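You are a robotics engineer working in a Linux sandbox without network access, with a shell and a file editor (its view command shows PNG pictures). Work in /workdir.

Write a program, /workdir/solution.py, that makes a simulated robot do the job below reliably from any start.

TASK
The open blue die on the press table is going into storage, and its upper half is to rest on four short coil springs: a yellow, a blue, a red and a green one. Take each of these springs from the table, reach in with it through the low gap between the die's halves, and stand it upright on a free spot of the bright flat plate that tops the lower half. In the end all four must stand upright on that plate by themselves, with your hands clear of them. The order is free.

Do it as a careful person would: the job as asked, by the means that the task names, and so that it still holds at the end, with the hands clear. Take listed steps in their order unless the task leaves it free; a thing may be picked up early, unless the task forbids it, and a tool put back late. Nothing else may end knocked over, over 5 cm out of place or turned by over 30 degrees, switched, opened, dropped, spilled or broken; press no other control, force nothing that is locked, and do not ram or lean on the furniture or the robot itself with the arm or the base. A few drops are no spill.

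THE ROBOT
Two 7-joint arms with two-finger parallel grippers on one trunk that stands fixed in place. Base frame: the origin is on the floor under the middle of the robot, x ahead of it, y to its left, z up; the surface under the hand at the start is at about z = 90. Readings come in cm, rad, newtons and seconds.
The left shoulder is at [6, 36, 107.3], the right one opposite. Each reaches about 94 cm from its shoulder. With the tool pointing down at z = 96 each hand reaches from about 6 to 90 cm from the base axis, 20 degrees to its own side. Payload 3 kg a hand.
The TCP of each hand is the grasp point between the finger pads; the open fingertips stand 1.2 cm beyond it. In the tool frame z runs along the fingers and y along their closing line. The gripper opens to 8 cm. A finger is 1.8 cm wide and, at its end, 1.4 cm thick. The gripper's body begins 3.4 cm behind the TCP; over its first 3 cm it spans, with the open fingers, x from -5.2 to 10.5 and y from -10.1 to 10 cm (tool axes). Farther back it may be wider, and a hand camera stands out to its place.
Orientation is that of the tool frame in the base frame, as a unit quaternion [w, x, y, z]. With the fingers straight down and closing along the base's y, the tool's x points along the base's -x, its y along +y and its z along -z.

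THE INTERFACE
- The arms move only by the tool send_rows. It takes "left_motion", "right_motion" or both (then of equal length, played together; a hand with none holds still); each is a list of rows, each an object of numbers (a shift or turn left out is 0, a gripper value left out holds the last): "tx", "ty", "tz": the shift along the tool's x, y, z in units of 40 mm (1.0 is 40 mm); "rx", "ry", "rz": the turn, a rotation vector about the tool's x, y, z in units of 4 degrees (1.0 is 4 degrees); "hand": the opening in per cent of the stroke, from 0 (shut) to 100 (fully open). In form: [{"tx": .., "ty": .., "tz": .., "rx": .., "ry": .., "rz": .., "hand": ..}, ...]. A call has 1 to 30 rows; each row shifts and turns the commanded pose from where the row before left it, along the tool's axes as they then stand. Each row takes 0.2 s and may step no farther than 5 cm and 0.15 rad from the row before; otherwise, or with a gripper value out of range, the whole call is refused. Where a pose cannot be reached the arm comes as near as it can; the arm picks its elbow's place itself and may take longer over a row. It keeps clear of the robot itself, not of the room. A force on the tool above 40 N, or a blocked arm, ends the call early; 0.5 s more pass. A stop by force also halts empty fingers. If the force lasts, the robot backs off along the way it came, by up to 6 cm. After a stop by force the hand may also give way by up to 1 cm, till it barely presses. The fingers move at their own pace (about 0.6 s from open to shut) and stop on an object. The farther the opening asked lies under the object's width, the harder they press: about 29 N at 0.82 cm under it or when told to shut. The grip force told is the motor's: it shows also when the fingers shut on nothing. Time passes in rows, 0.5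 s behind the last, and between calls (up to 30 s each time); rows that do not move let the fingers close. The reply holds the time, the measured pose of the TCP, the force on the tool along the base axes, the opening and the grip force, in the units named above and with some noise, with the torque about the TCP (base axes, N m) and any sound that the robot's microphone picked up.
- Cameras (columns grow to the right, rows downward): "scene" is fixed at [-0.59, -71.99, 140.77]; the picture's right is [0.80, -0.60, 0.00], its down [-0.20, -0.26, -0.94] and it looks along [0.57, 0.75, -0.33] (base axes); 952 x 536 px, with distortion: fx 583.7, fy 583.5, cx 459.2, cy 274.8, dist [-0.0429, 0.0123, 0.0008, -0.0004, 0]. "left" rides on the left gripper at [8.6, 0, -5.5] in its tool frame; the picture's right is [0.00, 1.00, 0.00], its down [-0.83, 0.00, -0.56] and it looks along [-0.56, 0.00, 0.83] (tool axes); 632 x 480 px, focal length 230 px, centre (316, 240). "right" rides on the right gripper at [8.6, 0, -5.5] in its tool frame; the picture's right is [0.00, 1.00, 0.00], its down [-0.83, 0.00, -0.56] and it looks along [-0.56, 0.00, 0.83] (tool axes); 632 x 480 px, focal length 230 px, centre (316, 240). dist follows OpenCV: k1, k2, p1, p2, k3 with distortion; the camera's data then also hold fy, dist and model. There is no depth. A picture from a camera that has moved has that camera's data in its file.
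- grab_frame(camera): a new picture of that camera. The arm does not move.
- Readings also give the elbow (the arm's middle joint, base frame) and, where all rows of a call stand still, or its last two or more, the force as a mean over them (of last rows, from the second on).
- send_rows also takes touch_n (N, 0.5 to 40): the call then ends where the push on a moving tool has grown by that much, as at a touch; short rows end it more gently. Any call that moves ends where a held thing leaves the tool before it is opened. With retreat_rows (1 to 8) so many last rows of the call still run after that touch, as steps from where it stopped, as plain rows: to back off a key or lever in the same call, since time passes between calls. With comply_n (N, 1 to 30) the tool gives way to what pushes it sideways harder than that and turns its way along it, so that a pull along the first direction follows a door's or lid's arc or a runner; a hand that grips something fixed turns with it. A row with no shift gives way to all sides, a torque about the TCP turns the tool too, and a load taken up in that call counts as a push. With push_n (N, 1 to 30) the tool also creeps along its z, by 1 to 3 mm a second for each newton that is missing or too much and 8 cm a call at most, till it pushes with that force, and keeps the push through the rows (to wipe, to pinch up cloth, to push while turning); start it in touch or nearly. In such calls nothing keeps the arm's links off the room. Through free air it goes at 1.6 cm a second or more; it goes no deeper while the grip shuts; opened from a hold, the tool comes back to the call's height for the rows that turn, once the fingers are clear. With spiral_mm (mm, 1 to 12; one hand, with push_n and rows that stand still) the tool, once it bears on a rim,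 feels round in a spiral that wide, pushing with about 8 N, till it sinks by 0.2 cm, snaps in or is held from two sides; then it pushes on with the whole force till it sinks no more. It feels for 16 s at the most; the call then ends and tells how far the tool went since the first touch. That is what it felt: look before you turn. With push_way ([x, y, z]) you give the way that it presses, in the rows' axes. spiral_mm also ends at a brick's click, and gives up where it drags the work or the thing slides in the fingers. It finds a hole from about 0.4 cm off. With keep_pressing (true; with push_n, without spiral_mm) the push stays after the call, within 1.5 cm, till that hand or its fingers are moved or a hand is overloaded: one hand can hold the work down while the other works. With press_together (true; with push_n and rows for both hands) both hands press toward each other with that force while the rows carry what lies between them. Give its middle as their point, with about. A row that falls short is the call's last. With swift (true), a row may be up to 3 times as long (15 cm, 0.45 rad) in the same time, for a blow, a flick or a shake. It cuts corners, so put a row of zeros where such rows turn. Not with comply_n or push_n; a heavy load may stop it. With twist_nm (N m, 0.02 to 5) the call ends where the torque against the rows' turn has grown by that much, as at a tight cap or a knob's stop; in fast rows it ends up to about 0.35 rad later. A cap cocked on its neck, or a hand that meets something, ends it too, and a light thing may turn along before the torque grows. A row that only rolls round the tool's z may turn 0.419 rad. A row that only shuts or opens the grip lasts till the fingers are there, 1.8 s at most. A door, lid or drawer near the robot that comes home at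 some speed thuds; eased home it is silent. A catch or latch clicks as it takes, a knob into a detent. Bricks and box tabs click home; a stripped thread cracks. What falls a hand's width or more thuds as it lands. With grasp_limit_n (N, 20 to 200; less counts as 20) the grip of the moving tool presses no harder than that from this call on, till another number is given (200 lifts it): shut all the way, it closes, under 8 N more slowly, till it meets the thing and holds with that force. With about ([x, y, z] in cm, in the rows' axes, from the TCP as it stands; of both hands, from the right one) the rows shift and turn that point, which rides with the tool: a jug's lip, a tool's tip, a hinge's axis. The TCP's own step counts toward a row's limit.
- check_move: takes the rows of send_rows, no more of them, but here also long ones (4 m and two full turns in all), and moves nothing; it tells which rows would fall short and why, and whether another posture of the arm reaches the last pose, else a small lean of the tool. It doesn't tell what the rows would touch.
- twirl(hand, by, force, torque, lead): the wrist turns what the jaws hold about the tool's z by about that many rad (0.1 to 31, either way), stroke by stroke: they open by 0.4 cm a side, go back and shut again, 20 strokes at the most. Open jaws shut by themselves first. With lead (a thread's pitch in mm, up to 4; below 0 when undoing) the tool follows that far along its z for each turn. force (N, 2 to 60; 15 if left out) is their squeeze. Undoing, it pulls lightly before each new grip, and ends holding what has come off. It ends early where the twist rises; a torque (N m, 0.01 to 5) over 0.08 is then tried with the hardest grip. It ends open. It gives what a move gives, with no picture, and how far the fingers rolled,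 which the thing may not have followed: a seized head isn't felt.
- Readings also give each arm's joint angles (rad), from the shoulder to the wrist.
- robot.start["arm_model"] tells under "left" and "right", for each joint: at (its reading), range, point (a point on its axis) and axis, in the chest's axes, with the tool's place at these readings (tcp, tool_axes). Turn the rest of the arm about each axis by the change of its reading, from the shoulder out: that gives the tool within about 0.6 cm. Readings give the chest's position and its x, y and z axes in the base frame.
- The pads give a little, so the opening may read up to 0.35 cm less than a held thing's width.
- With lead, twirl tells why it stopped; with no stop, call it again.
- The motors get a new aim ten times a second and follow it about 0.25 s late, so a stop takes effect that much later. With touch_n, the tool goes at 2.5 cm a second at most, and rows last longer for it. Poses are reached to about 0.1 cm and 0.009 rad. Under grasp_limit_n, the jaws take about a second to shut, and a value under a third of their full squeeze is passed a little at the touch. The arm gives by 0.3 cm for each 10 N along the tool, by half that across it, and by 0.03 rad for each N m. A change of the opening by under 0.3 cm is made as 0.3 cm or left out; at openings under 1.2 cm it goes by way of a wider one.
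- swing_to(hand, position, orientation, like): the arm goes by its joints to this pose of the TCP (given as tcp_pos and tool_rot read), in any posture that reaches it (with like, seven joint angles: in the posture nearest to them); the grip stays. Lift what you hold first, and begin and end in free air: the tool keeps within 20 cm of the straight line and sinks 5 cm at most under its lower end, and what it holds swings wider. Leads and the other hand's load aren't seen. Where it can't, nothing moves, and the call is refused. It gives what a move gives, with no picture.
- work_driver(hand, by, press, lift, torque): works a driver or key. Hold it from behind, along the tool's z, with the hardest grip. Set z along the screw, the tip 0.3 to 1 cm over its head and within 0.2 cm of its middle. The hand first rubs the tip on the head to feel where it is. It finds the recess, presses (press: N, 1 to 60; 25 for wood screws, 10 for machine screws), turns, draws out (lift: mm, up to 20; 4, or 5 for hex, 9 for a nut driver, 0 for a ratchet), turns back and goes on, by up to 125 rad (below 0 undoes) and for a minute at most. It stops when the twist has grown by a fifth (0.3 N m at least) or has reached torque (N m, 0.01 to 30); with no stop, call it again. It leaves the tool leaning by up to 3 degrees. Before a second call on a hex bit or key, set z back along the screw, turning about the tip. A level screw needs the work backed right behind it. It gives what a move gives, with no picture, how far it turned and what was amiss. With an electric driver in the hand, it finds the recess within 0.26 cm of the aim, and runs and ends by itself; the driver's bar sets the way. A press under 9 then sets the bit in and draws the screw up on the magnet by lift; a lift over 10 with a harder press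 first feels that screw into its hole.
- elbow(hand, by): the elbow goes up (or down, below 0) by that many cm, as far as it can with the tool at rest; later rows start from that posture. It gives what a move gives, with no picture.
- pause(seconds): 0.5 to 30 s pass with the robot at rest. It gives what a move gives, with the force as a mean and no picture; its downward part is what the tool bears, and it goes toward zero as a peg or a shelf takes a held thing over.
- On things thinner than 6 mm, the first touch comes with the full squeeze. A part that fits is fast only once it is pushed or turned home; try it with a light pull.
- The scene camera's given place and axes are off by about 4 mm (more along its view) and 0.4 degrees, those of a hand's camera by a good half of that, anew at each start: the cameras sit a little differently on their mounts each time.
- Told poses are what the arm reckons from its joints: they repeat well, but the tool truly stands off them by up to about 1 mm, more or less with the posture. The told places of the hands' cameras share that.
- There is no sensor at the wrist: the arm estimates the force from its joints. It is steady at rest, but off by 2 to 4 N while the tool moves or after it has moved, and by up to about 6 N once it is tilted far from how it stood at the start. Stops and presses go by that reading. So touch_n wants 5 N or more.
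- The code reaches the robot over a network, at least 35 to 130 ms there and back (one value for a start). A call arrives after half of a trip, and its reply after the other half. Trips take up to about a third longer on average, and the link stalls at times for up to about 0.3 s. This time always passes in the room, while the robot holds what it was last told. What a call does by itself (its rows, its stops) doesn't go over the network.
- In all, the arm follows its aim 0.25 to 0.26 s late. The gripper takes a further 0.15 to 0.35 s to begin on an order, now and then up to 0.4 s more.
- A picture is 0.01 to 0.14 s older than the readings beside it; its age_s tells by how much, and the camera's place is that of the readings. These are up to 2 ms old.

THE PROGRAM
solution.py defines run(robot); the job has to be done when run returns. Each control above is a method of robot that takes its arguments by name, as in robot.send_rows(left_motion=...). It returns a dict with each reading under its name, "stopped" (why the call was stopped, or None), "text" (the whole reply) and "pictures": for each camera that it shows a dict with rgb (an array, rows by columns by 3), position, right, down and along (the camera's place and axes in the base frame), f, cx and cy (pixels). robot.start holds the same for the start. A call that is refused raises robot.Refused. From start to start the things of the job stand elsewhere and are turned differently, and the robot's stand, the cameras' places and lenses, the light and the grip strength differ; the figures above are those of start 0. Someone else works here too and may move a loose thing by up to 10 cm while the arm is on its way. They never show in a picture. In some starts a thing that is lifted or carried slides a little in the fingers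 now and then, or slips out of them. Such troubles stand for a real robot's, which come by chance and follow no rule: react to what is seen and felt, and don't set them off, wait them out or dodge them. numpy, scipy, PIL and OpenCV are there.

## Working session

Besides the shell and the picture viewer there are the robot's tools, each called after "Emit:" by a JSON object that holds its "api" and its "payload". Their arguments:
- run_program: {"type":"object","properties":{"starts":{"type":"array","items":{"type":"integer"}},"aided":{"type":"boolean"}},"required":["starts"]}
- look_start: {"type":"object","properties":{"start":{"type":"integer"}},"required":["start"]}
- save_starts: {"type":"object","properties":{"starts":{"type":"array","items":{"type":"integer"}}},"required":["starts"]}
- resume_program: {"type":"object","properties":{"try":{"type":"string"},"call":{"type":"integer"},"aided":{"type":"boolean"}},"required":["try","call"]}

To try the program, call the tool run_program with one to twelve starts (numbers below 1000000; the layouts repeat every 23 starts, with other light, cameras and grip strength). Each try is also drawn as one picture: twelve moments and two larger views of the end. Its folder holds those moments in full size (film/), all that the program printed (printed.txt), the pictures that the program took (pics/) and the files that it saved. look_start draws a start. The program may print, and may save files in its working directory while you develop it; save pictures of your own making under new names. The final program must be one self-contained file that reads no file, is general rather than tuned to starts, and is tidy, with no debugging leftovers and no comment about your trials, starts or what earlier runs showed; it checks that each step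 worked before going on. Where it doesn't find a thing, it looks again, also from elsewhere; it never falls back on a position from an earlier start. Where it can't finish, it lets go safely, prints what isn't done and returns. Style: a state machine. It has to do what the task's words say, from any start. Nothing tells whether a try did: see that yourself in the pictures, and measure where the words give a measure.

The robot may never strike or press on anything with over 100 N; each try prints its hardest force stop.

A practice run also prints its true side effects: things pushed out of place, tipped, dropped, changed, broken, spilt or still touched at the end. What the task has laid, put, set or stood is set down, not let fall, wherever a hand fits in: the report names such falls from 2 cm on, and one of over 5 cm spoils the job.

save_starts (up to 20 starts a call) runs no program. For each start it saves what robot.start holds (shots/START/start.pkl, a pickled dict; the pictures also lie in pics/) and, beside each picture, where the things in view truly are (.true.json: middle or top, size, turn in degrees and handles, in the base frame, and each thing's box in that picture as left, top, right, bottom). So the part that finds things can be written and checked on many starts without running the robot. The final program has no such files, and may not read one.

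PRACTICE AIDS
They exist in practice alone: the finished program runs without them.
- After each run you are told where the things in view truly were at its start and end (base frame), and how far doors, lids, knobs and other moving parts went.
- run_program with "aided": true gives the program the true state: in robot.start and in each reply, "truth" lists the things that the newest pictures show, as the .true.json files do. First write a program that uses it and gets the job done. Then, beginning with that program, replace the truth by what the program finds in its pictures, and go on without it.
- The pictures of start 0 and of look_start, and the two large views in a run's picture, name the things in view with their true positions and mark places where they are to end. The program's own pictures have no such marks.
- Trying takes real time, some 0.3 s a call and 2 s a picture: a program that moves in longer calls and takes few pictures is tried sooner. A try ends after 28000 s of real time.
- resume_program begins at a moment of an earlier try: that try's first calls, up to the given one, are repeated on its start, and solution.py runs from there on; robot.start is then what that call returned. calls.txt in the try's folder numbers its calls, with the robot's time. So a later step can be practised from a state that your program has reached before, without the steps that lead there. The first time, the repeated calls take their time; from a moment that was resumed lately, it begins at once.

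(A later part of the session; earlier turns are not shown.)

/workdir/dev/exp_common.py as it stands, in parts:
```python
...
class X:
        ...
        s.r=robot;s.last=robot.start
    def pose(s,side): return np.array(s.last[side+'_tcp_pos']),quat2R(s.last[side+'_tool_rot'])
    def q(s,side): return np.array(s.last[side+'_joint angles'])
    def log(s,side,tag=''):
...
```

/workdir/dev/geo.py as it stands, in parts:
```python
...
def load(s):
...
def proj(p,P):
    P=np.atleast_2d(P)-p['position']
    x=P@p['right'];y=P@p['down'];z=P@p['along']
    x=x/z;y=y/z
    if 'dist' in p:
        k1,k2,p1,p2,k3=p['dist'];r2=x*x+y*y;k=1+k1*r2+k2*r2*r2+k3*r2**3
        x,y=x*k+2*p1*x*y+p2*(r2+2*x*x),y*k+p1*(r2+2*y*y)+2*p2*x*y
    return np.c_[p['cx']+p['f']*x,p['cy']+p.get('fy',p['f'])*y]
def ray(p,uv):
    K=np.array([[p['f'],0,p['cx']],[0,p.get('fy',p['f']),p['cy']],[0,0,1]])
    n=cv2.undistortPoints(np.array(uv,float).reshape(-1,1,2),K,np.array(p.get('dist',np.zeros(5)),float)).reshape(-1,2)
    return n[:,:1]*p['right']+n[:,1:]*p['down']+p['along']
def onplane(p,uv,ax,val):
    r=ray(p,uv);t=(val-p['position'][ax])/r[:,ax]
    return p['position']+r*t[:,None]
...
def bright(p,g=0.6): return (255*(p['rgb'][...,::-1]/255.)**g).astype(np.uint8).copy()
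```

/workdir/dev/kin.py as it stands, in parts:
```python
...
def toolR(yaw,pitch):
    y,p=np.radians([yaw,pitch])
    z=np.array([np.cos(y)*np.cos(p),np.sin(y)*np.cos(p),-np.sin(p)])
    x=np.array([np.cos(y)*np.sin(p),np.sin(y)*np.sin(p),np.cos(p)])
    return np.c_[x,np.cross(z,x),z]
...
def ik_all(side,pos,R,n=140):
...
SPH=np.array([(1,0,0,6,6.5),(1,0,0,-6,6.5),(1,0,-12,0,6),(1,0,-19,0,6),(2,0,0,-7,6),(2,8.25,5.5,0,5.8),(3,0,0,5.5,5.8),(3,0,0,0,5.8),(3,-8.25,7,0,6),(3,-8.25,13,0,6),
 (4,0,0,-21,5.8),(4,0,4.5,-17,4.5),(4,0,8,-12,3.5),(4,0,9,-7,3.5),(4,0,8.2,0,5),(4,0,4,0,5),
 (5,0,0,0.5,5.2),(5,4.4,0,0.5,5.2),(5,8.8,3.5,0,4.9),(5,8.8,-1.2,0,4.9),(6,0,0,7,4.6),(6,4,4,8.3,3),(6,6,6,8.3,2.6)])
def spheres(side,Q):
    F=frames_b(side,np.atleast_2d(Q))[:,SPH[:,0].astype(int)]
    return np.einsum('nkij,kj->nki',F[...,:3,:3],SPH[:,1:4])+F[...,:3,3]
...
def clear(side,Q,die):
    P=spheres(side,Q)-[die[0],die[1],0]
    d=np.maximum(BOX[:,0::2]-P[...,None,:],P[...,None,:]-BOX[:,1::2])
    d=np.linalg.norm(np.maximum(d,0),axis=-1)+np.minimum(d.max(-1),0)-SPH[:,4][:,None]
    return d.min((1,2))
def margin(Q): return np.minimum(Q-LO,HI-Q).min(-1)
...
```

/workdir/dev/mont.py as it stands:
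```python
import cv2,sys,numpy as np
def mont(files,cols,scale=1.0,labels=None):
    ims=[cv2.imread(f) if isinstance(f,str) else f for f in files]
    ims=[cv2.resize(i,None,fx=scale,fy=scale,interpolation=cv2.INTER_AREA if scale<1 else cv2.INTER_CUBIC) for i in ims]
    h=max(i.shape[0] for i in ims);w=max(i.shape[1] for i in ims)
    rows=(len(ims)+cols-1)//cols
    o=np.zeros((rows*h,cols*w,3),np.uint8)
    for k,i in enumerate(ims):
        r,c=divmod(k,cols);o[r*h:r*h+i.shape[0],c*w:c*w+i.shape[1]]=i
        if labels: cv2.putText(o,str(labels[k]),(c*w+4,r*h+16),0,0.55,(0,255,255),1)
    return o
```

View /workdir/dev/a.png

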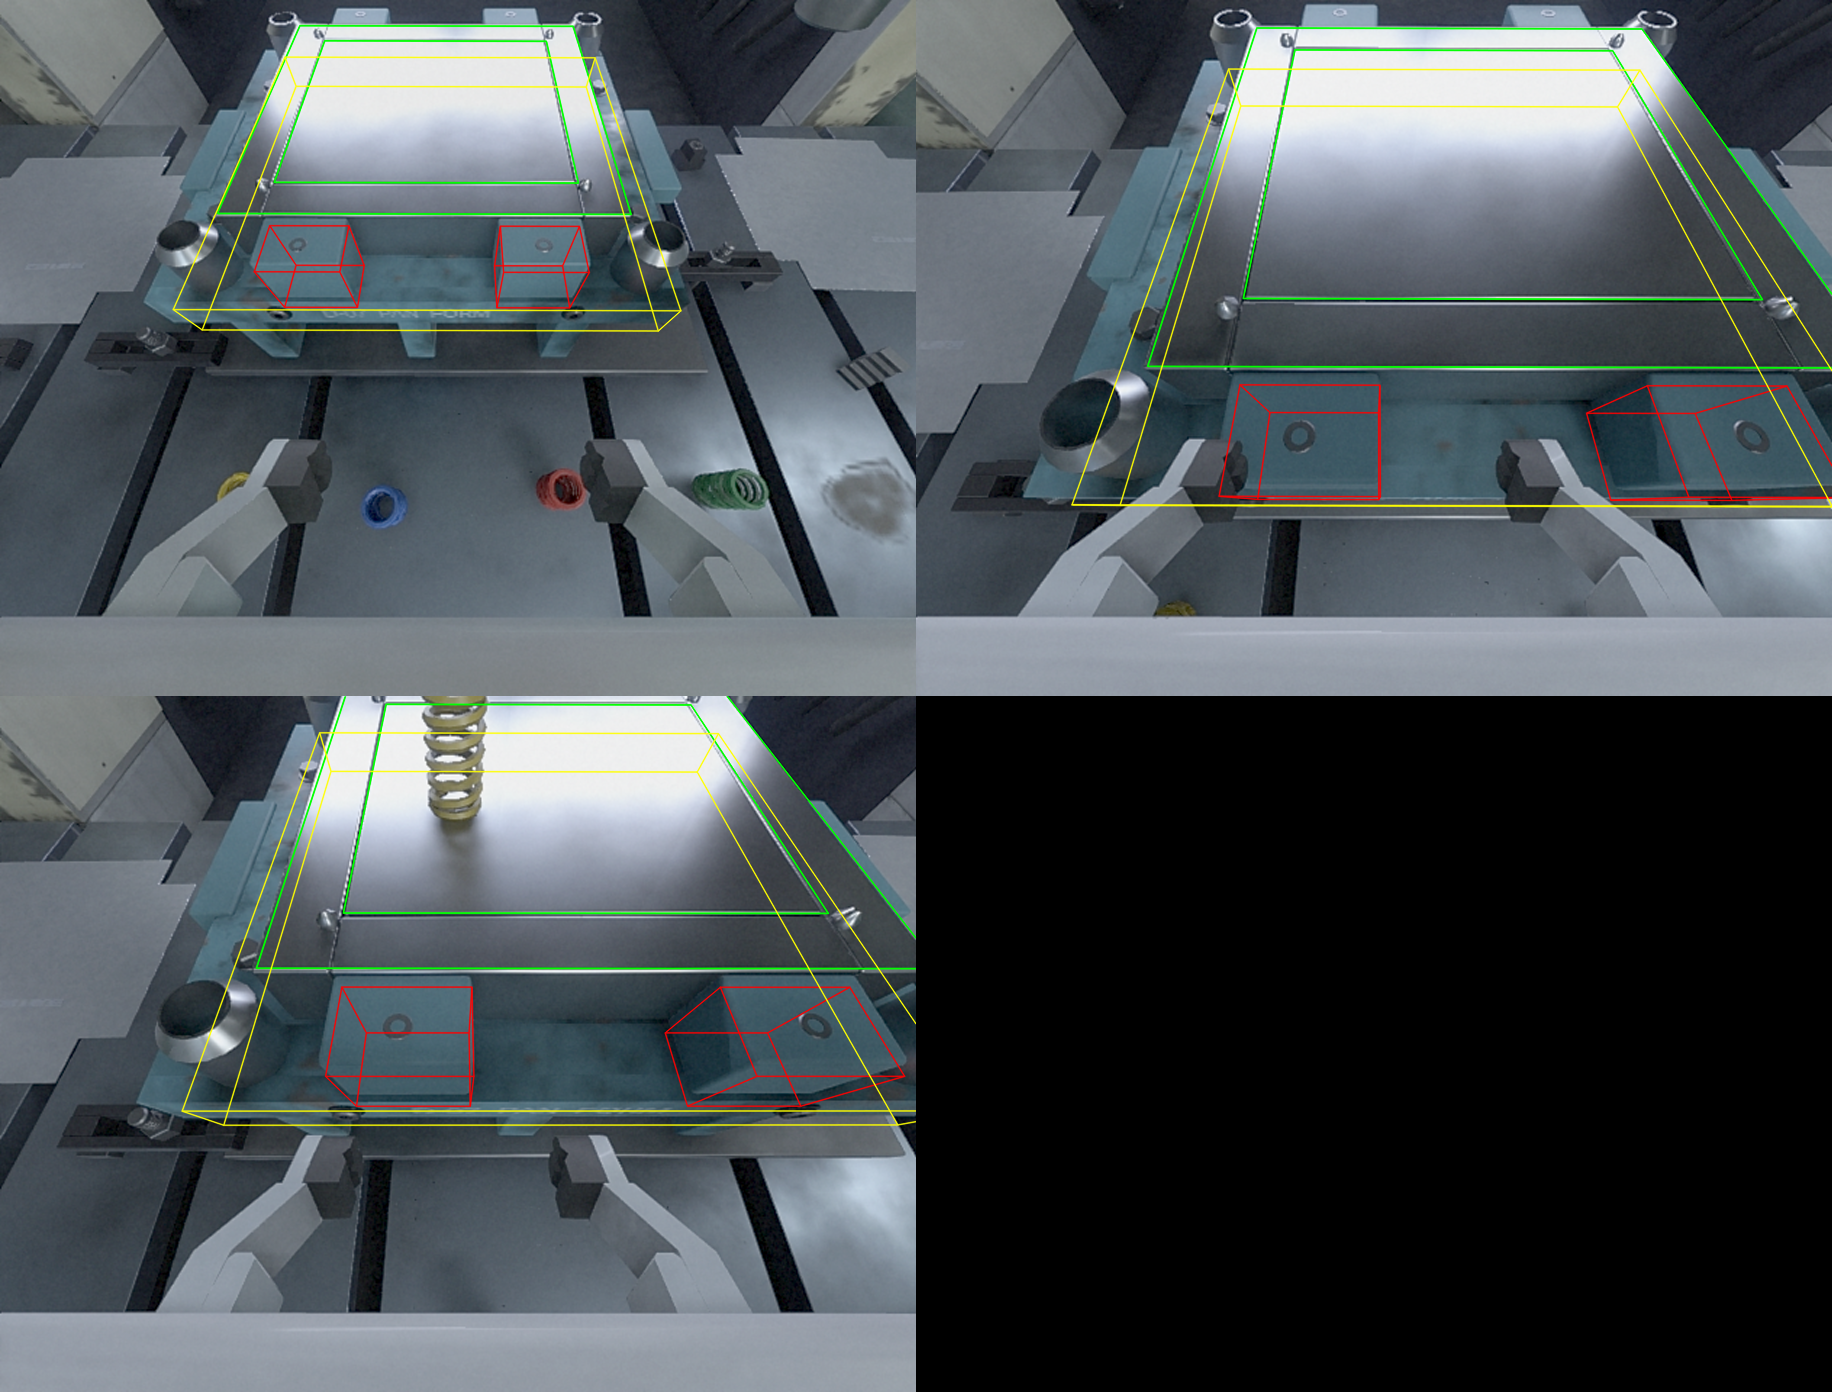

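```bash
cd /workdir; cat > /tmp/t.py <<'E'
import sys; sys.path.insert(0,'/workdir/dev')
from geo import *
from kin import *
import kin
def tri(name,obs):
    M=np.zeros((3,3));b=np.zeros(3);L=[]
    for s,u,v in obs:
        d,c,_=load(s);p=d['pictures']['scene'];o=p['position']-[c[0],c[1],0]
        r=ray(p,[u,v])[0];r/=np.linalg.norm(r);N=np.eye(3)-np.outer(r,r);M+=N;b+=N@o;L.append((N,o))
    X=np.linalg.solve(M,b);print(name,X.round(1),[np.linalg.norm(N@(X-o)).round(1) for N,o in L])
tri('right block',[(0,742,125),(4,441,100),(15,460,191),(19,445,121)])
tri('left block',[(14,389,204),(17,193,157),(10,207,160)])
tri('right rod',[(4,558,67),(15,531,174),(19,549,91)])
for s,pts in ((0,[(300,38),(560,17),(850,3)]),(17,[(100,66),(400,77)])):
    d,c,_=load(s);p=d['pictures']['scene']
    for X in (-26,-28,-30): print(s,X,(onplane(p,pts,0,c[0]+X)-[c[0],c[1],0]).round(1).tolist())
def sym(x0,x1,y0,y1,z0,z1): return [(x0,x1,y0,y1,z0,z1),(x0,x1,-y1,-y0,z0,z1)]
kin.BOX=np.array([(-53,60,-150,150,0,90),(-25.2,25,-37,30,90,92),(-22.6,22.6,-26.5,26.5,92,105.2),(-17.3,17.3,-18.3,18.3,100,111),*sym(-22.8,-17,6.7,13.8,100,110.8),*sym(-22.6,-16.4,17.5,23.7,100,110.8),(-12.2,12.2,-15.4,15.4,128.9,136),(-22.6,22.6,-26.5,26.5,134.8,150),(-28,60,-90,90,145,250),*sym(-21.2,-17.8,18.9,22.3,124.6,136),*sym(-22,22,30,60,133,150)])
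for dx,dy in ((78,-2),(78,8),(88,-2),(88,8)):
  print('die',dx,dy)
  for side in ('right','left'):
    for sx,sy in ((-4,6.5),(-4,-6.5),(-10,7.5),(-10,-7.5)):
        row=''
        for yaw in range(-30,31,10):
            R=toolR(yaw,30)
            Q=ik_all(side,np.array([dx+sx-0.3,dy+sy,114.7]),R,280)
            Q=Q[(np.abs(Q[:,0])<1.9)&(Q[:,1]>0)&(Q[:,3]>0.65)&(Q[:,1]<1.3)]
            if len(Q):
                c=clear(side,Q,(dx,dy));mg=margin(Q);k=np.argmax(np.minimum(c/10,mg))
                row+=f' {c[k]:4.1f}/{Q[k,4]:4.1f},{Q[k,5]:4.1f},{Q[k,6]:4.1f}'
            else: row+='          -         '
        print(f'  {side:5s} {sx:5.1f} {sy:4.1f}',row)
E
python3 /tmp/t.py
```

```text
right block [-19.2 -41.7 135.2] [np.float64(0.4), np.float64(0.3), np.float64(0.6), np.float64(0.2)]
left block [-17.9  37.  135.4] [np.float64(0.7), np.float64(1.0), np.float64(1.5)]
right rod [-10.1 -46.8 137.5] [np.float64(0.4), np.float64(0.2), np.float64(0.2)]
0 -26 [[-26.0, 61.9, 148.8], [-26.0, -19.8, 147.6], [-26.0, -53.0, 146.7]]
0 -28 [[-28.0, 57.2, 148.5], [-28.0, -21.7, 147.3], [-28.0, -53.7, 146.5]]
0 -30 [[-30.0, 52.4, 148.2], [-30.0, -23.6, 147.1], [-30.0, -54.5, 146.3]]
17 -26 [[-26.0, 55.4, 145.2], [-26.0, -6.3, 147.2]]
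17 -28 [[-28.0, 57.1, 145.1], [-28.0, -2.5, 147.0]]
17 -30 [[-30.0, 58.8, 144.9], [-30.0, 1.3, 146.7]]
die 78 -2
  right  -4.0  6.5  -2.6/-2.2, 1.8,-1.5  1.0/ 0.3, 0.6,-2.2  3.4/-1.1, 0.7,-1.6  3.5/-1.3, 0.6,-1.6  3.4/-0.5, 0.1,-2.2  3.2/ 0.5,-0.0,-3.2  2.5/ 0.3,-0.1,-3.4
  right  -4.0 -6.5   3.1/-0.9, 0.7,-1.5  3.2/-1.0, 0.6,-1.5  3.1/ 0.5, 0.2,-2.7  2.7/ 1.1, 0.1,-3.4  2.5/ 0.7,-0.1,-3.4  1.0/ 0.5,-0.2,-3.5 -2.6/-0.3,-0.1,-3.1
  right -10.0  7.5  -0.1/-0.4, 0.9,-1.7  1.1/-0.0, 0.6,-2.0  1.3/ 0.1, 0.4,-2.2  2.1/-1.3, 0.5,-1.5  3.7/ 0.6, 0.1,-3.0  5.1/-0.5,-0.1,-2.3  4.9/ 0.2,-0.2,-3.2
  right -10.0 -7.5   5.0/ 0.3, 0.5,-2.2  6.0/-0.1, 0.3,-2.1  6.2/ 0.2, 0.1,-2.5  6.2/ 0.7,-0.0,-3.1  5.3/ 0.5,-0.2,-3.2  2.6/ 0.2,-0.2,-3.2 -0.1/-0.8,-0.2,-2.6
  left   -4.0  6.5  -2.6/ 2.2,-0.4, 0.6  0.2/ 0.2,-0.1,-3.2  0.2/ 0.7,-0.0,-3.3  0.2/ 0.5, 0.1,-2.9  0.5/ 0.4, 0.2,-2.5  0.2/ 0.7, 0.5,-2.5 -0.0/-0.2, 0.6,-1.9
  left   -4.0 -6.5  -0.0/ 0.2,-0.0,-3.2  0.2/-0.5, 0.0,-2.4  0.5/ 0.5, 0.2,-2.8  0.2/-0.5, 0.3,-2.0  0.2/-0.3, 0.5,-2.0  0.2/ 0.1, 0.7,-2.1 -2.6/ 0.4, 1.0,-2.1
  left  -10.0  7.5  -0.1/ 2.1, 0.9, 2.0  0.6/-0.2,-0.2,-2.7  1.0/ 2.2,-0.4, 1.3  1.1/ 0.3, 0.0,-2.7  1.4/ 0.8, 0.3,-2.8  2.8/-0.2, 0.4,-2.0  3.9/-0.0, 0.6,-2.0
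  left  -10.0 -7.5   3.5/-0.1,-0.1,-2.8  2.8/-0.6,-0.0,-2.2  1.4/-0.6, 0.1,-2.0  1.1/ 0.7, 0.4,-2.7  1.0/-0.2, 0.5,-2.0  0.6/ 0.6, 0.8,-2.3 -0.1/-0.4, 1.0,-1.7
die 78 8
  right  -4.0  6.5           -           1.0/-1.0, 1.1,-1.7  3.4/-1.2, 1.0,-1.6  3.5/-0.8, 0.6,-1.8  3.4/-0.4, 0.3,-2.1  3.2/ 0.8, 0.2,-3.2  2.5/ 0.6, 0.1,-3.4
  right  -4.0 -6.5   3.1/-0.2, 0.8,-1.8  3.2/-0.8, 0.7,-1.6  3.1/ 0.8, 0.4,-2.7  2.6/ 0.7, 0.2,-2.9  2.5/ 1.0, 0.1,-3.4  1.0/ 0.5,-0.1,-3.3 -2.6/ 1.7, 0.4, 2.0
  right -10.0  7.5  -0.1/-0.8, 1.3,-1.6  1.1/-0.1, 0.8,-1.9  1.3/-0.6, 0.7,-1.8  2.1/-0.6, 0.5,-1.8  3.7/-0.1, 0.2,-2.3  5.7/ 0.4, 0.1,-2.9  4.7/ 0.4,-0.0,-3.2
  right -10.0 -7.5   5.0/ 0.2, 0.7,-2.0  6.0/-0.6, 0.6,-1.7  6.2/ 0.2, 0.3,-2.3  6.2/ 0.5, 0.1,-2.7  5.3/ 0.5,-0.0,-3.0  2.6/ 0.6,-0.1,-3.3 -0.1/ 1.9, 0.5, 2.0
  left   -4.0  6.5  -2.6/ 1.9,-0.4, 0.7  0.2/-0.3,-0.2,-2.9  0.2/ 0.3,-0.2,-3.2  0.2/ 0.7,-0.1,-3.2  0.5/ 0.1, 0.0,-2.5  0.2/ 0.9, 0.4,-2.9 -0.0/-0.2, 0.4,-2.0
  left   -4.0 -6.5  -0.0/ 1.7, 0.3, 1.9  0.2/-0.3,-0.1,-2.6  0.5/-0.2,-0.0,-2.5  0.2/ 0.2, 0.1,-2.6  0.2/-0.5, 0.3,-1.9  0.2/-0.1, 0.5,-2.0 -2.6/ 0.5, 0.7,-2.2
  left  -10.0  7.5  -0.1/ 1.9,-0.2, 0.9  0.6/-0.4,-0.3,-2.8  1.0/ 1.4,-0.4, 1.9  1.1/ 2.4,-0.3, 1.2  1.4/-0.3, 0.0,-2.2  2.8/ 0.3, 0.2,-2.5  3.9/ 0.0, 0.4,-2.1
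  left  -10.0 -7.5   3.5/-0.3,-0.2,-2.8  2.8/-0.3,-0.2,-2.6  1.4/-0.2,-0.1,-2.5  1.1/-0.4, 0.1,-2.1  1.0/ 0.1, 0.3,-2.3  0.6/-0.2, 0.5,-1.9 -0.1/ 0.3, 0.7,-2.1
die 88 -2
  right  -4.0  6.5           -           1.0/ 0.3, 0.8,-2.2  3.3/-1.8, 1.1,-1.8  3.5/-2.1, 1.1,-1.9  3.4/-0.7, 0.3,-2.2  3.2/ 0.6, 0.2,-3.3  2.5/ 0.2, 0.1,-3.4
  right  -4.0 -6.5   3.1/-0.3, 0.7,-1.9  3.2/-1.2, 0.7,-1.6  3.1/ 0.5, 0.3,-2.7  2.7/ 1.3, 0.4,-3.4  2.5/ 0.7, 0.1,-3.4  1.0/ 0.1,-0.0,-3.2 -2.6/ 1.8, 0.7, 2.0
  right -10.0  7.5  -0.1/-0.8, 1.1,-1.6  1.1/-1.3, 1.0,-1.6  1.3/-0.1, 0.5,-2.1  2.1/-1.0, 0.5,-1.8  3.7/-0.7, 0.2,-2.1  5.7/ 0.1, 0.0,-2.9  4.7/ 0.0,-0.0,-3.2
  right -10.0 -7.5   5.0/-0.7, 0.7,-1.7  6.0/-0.6, 0.4,-1.8  6.2/-0.1, 0.2,-2.3  6.2/ 0.6, 0.0,-3.0  5.3/ 0.4,-0.1,-3.2  2.6/-0.3,-0.1,-2.9 -0.1/-0.9,-0.0,-2.6
  left   -4.0  6.5  -2.6/ 1.8, 0.7, 2.1  0.2/ 0.1, 0.0,-3.1  0.2/ 0.2, 0.1,-2.9  0.2/ 0.6, 0.2,-2.9  0.5/ 0.6, 0.4,-2.7  0.2/-0.5, 0.6,-1.9 -0.0/-0.2, 0.8,-1.9
  left   -4.0 -6.5  -0.0/-0.4, 0.2,-2.9  0.2/-0.1, 0.2,-2.8  0.5/-0.5, 0.3,-2.3  0.2/-0.9, 0.6,-2.0  0.2/-0.4, 0.7,-2.0          -                   -         
  left  -10.0  7.5  -0.1/ 2.0, 0.8, 2.0  0.6/ 0.1,-0.1,-3.1  1.0/-0.3,-0.0,-2.5  1.1/-0.1, 0.1,-2.4  1.4/ 0.7, 0.3,-2.8  2.8/ 0.3, 0.4,-2.4  3.9/ 0.0, 0.6,-2.0
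  left  -10.0 -7.5   3.5/-0.3, 0.0,-2.8  2.8/ 0.2, 0.1,-2.9  1.4/-0.4, 0.2,-2.3  1.1/ 0.5, 0.4,-2.6  1.0/-0.2, 0.6,-2.1  0.6/-0.2, 0.8,-1.9 -0.1/-0.1, 1.1,-1.9
die 88 8
  right  -4.0  6.5           -                   -                   -                   -                   -           3.0/ 0.9, 0.5,-3.1  2.5/ 0.9, 0.4,-3.4
  right  -4.0 -6.5   3.1/-0.5, 1.0,-1.8  3.2/-1.9, 1.3,-1.7  3.0/ 0.9, 0.6,-2.7  2.6/ 0.8, 0.4,-2.9  2.5/ 1.3, 0.4,-3.4  1.0/ 0.8, 0.2,-3.5 -2.6/-0.9, 0.2,-2.7
  right -10.0  7.5           -                   -           1.3/-1.1, 1.0,-1.8  2.1/ 0.3, 0.5,-2.4  3.7/ 0.5, 0.4,-2.7  5.7/ 0.6, 0.3,-3.1  4.7/ 0.3, 0.1,-3.2
  right -10.0 -7.5   5.0/-0.7, 0.9,-1.6  6.0/-0.6, 0.6,-1.8  6.2/ 0.1, 0.3,-2.3  6.2/ 0.3, 0.2,-2.7  5.3/ 0.4, 0.1,-3.0  2.6/-0.1,-0.0,-2.8 -0.1/ 0.3,-0.1,-3.5
  left   -4.0  6.5  -2.6/-1.0, 0.1,-2.8  0.2/-0.1,-0.1,-3.2  0.2/ 0.0,-0.0,-3.0  0.2/ 0.1, 0.0,-2.7  0.5/ 0.1, 0.1,-2.6  0.2/-0.3, 0.3,-2.1 -0.0/ 0.3, 0.5,-2.3
  left   -4.0 -6.5  -0.0/-0.0, 0.0,-3.3  0.2/-1.0, 0.2,-2.3  0.5/-1.0, 0.2,-2.1  0.2/-0.8, 0.3,-2.0  0.2/-0.6, 0.4,-2.0  0.2/-0.3, 0.6,-2.0 -2.6/ 0.4, 0.9,-2.2
  left  -10.0  7.5  -0.1/ 2.0, 0.8, 1.8  0.6/ 0.3,-0.1,-3.5  1.0/ 0.5,-0.1,-3.4  1.1/ 0.5,-0.1,-3.1  1.4/-0.3, 0.1,-2.2  2.8/ 0.2, 0.2,-2.4  3.9/-0.1, 0.4,-2.0
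  left  -10.0 -7.5   3.5/-0.5,-0.0,-2.8  2.8/-0.0,-0.1,-2.9  1.4/ 0.3, 0.0,-2.9  1.1/ 0.1, 0.1,-2.5  1.0/ 0.0, 0.3,-2.3  0.6/-0.5, 0.6,-1.8 -0.1/ 0.3, 0.8,-2.1
```

```bash
cd /workdir; cat > /tmp/t.py <<'E'
import sys; sys.path.insert(0,'/workdir/dev')
from geo import *
from mont import *
from kin import *
ims=[]
for s in range(40):
    d,c,sp=load(s);p=d['pictures']['scene']
    side='left' if p['position'][1]>0 else 'right'
    t=np.array(d[side+'_tcp_pos']);u=proj(p,t+[0,0,13])[0];u0=proj(p,t)[0]
    if u[1]>18:
        im=bright(p,0.8)
        P=spheres(side,np.array(d[side+'_joint angles']))[0][-3:]
        for x in P: cv2.circle(im,tuple(proj(p,x)[0].astype(int)),1,(0,0,255),-1)
        x0=int(np.clip(u0[0]-80,0,790));y0=int(max(0,u0[1]-140))
        o=cv2.resize(im[y0:y0+155,x0:x0+160],None,fx=3,fy=3,interpolation=cv2.INTER_CUBIC)
        cv2.putText(o,f'{s} {side}',(5,450),0,.7,(0,255,255));ims.append(o)
print(len(ims))
cv2.imwrite('dev/a.png',mont(ims[:8],4))
E
python3 /tmp/t.py
```

```text
9
```

View /workdir/dev/a.png

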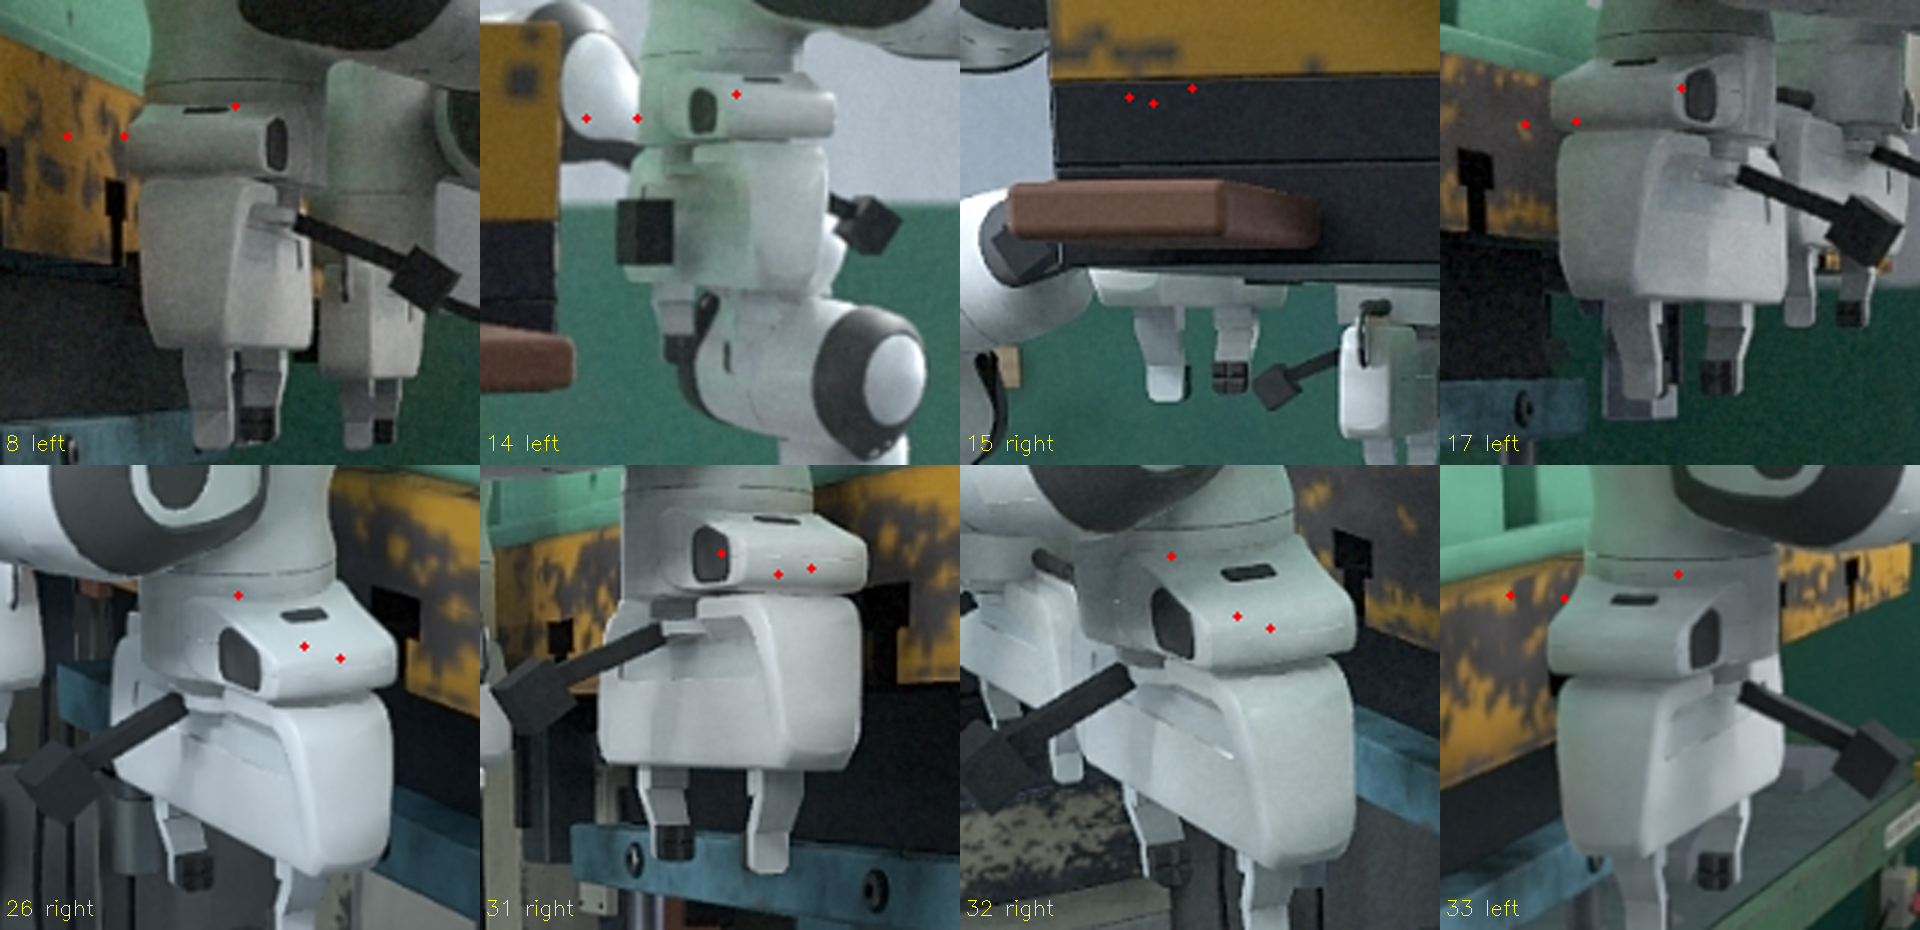

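```bash
cd /workdir; cat > /tmp/t.py <<'E'
import sys; sys.path.insert(0,'/workdir/dev')
from geo import *
from mont import *
from kin import *
def draw(im,p,P,col):
    for c,r in zip(P,SPH[:,4]):
        v=c-p['position'];D=np.linalg.norm(v)
        if v@p['along']<20 or v@p['along']/D<0.6: continue
        a=np.cross(v,[0,0,1]);a/=np.linalg.norm(a);b=np.cross(v/D,a);t=np.linspace(0,6.29,40)[:,None]
        cv2.polylines(im,[(proj(p,c+r*(np.cos(t)*a+np.sin(t)*b))*16).astype(np.int32)],True,col,1,cv2.LINE_AA,4)
ims=[]
for s in (14,8):
    d,c,sp=load(s);p=d['pictures']['scene'];q=np.array(d['left_joint angles'])
    im=bright(p,.8);draw(im,p,spheres('left',q)[0],(0,0,255));ims.append(im)
    im=bright(p,.8);draw(im,p,spheres('right',q)[0]*[1,-1,1],(0,255,0));ims.append(im)
cv2.imwrite('dev/a.png',mont([i[:300,480:] for i in ims],2,2))
E
python3 /tmp/t.py
```

```text
(no output)
```

View /workdir/dev/a.png

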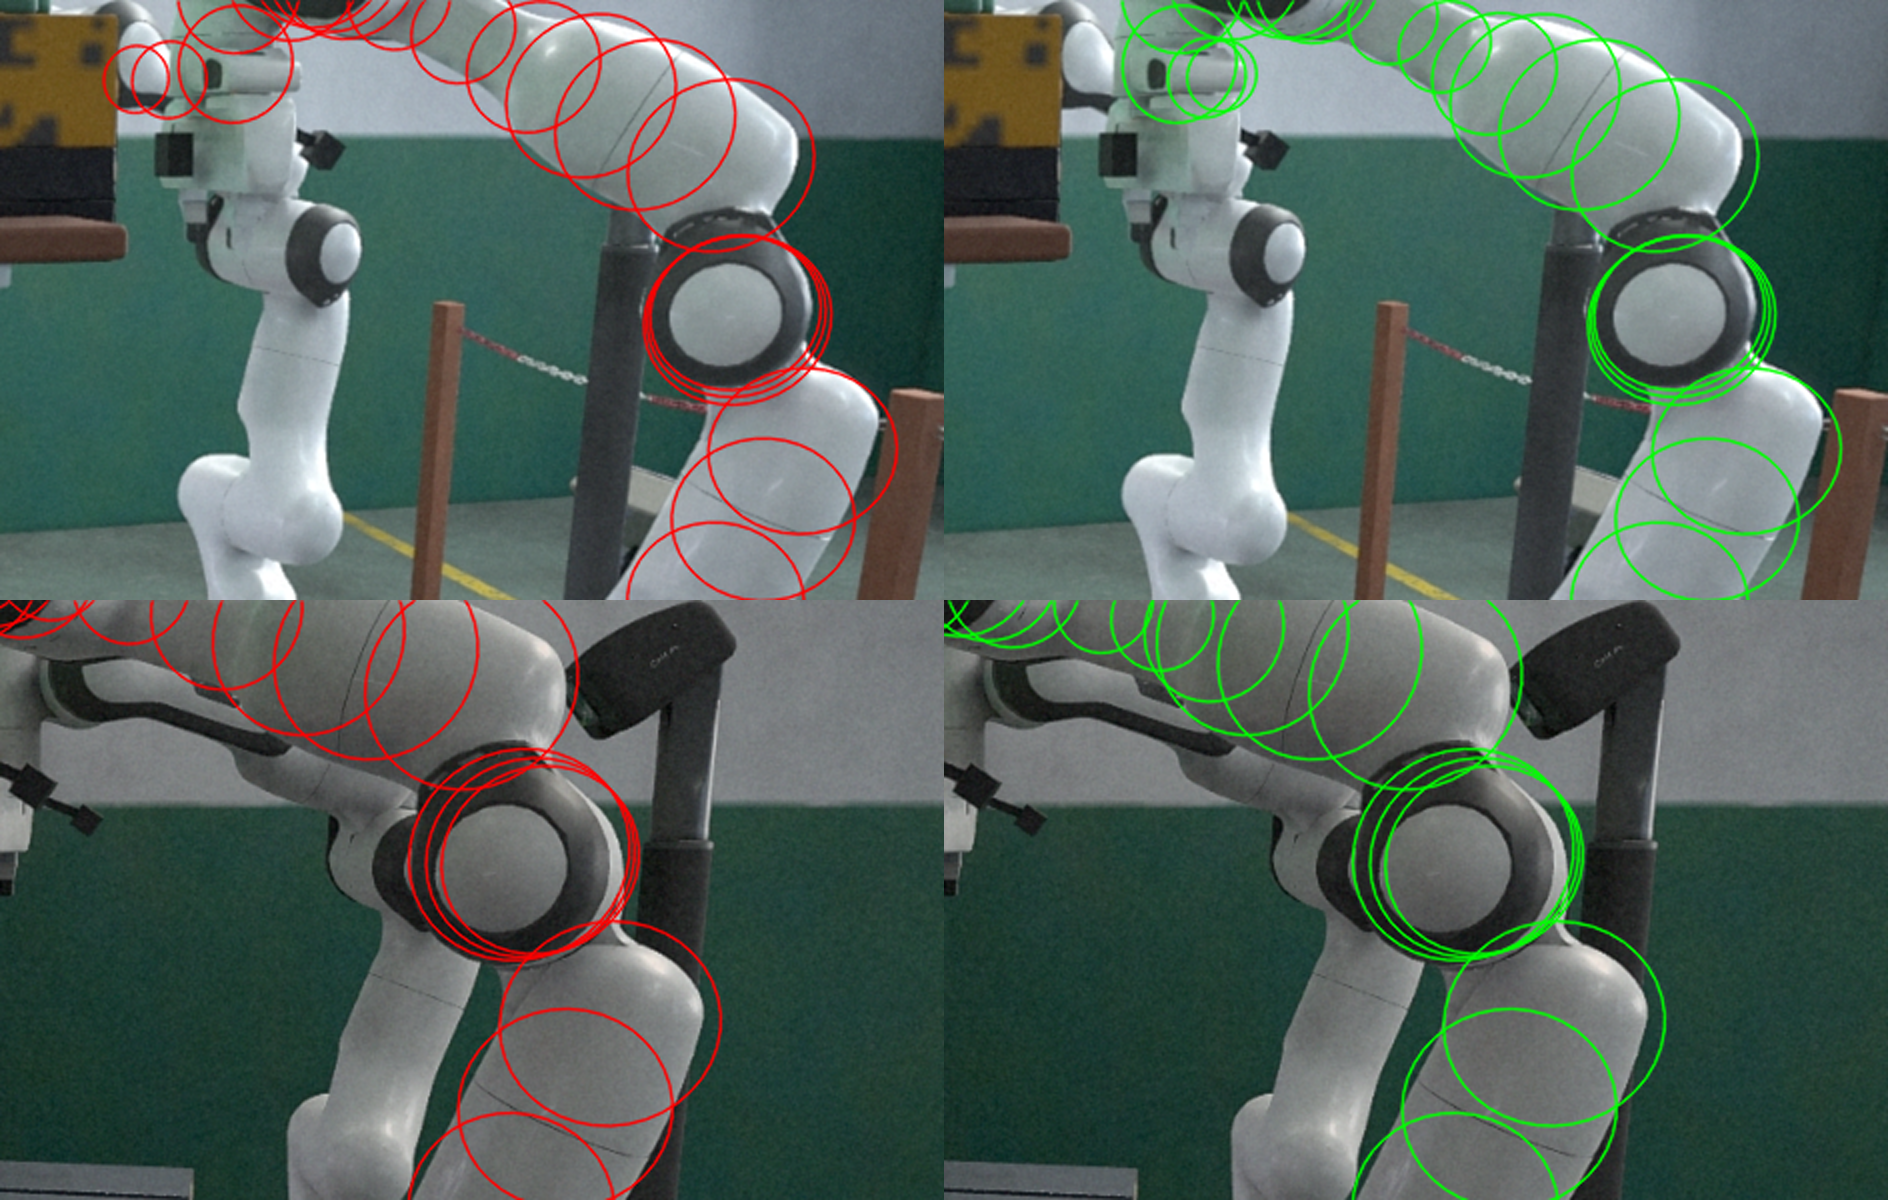

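```bash
cd /workdir; python3 -c "import matplotlib; print(matplotlib.__version__)"; cat > /tmp/t.py <<'E'
import sys; sys.path.insert(0,'/workdir/dev')
from geo import *
from mont import *
np.set_printoptions(precision=2,suppress=True,linewidth=200)
t=np.linspace(0,2*np.pi,24,endpoint=False)
def hull(p,c,shape,r=1.9):
    P=np.array([[c[0]+r*np.cos(a),c[1]+r*np.sin(a),c[2]+z] for a in t for z in (-3.2,3.2)])
    m=np.zeros(shape,np.uint8);cv2.fillConvexPoly(m,cv2.convexHull(proj(p,P).round().astype(np.int32)),1);return m
H=np.zeros((5,100,360))
for s in range(40):
    d,c,sp=load(s)
    for cam in ('left','right'):
        p=d['pictures'][cam];im=cv2.GaussianBlur(p['rgb'].astype(np.float32),(0,0),0.8)
        hsv=cv2.cvtColor(im,cv2.COLOR_RGB2HSV);mx=im.max(2);S=(mx-im.min(2))/(mx+8)
        lab=np.full(im.shape[:2],4)
        for k in range(4):
            m=hull(p,sp[k],im.shape[:2]);lab[cv2.dilate(m,np.ones((7,7)))>0]=5
        for k in range(4):
            m=hull(p,sp[k],im.shape[:2]);lab[cv2.erode(m,np.ones((3,3)))>0]=k
        # only table strip & die for background
        vv,uu=np.mgrid[:480,:632];W=onplane(p,np.c_[uu.ravel(),vv.ravel()],2,90).reshape(480,632,3)
        ok=(W[...,0]>c[0]-53)&(W[...,0]<c[0]+40)&(np.abs(W[...,1]-c[1])<60)
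        for k in range(5):
            sel=(lab==k)&ok
            np.add.at(H[k],((S[sel]*99).astype(int),hsv[...,0][sel].astype(int)%360),1)
o=np.zeros((100,360,3))
cols=np.array([[0,1,1],[1,.3,0],[0,0,1],[0,1,0]])
for k in range(4): o+=np.log1p(H[k])[...,None]/np.log1p(H[k].max())*cols[k]
bg=np.log1p(H[4])/np.log1p(H[4].max())
im=np.vstack([np.clip(o,0,1),np.repeat(bg[...,None],3,2)**.7])
im=cv2.resize((im*255).astype(np.uint8),None,fx=5,fy=5,interpolation=cv2.INTER_NEAREST)
for h in range(0,360,20): cv2.putText(im,str(h),(h*5,495),0,.4,(255,255,255));cv2.line(im,(h*5,0),(h*5,1000),(70,70,70))
for s in range(0,100,10):
    for o in (0,500): cv2.putText(im,str(s),(0,o+s*5),0,.4,(255,255,255));cv2.line(im,(0,o+s*5),(1800,o+s*5),(70,70,70))
cv2.imwrite('dev/a.png',im)
E
python3 /tmp/t.py
```

```text
Traceback (most recent call last):
  File "<string>", line 1, in <module>
    import matplotlib; print(matplotlib.__version__)
    ^^^^^^^^^^^^^^^^^
ModuleNotFoundError: No module named 'matplotlib'
```

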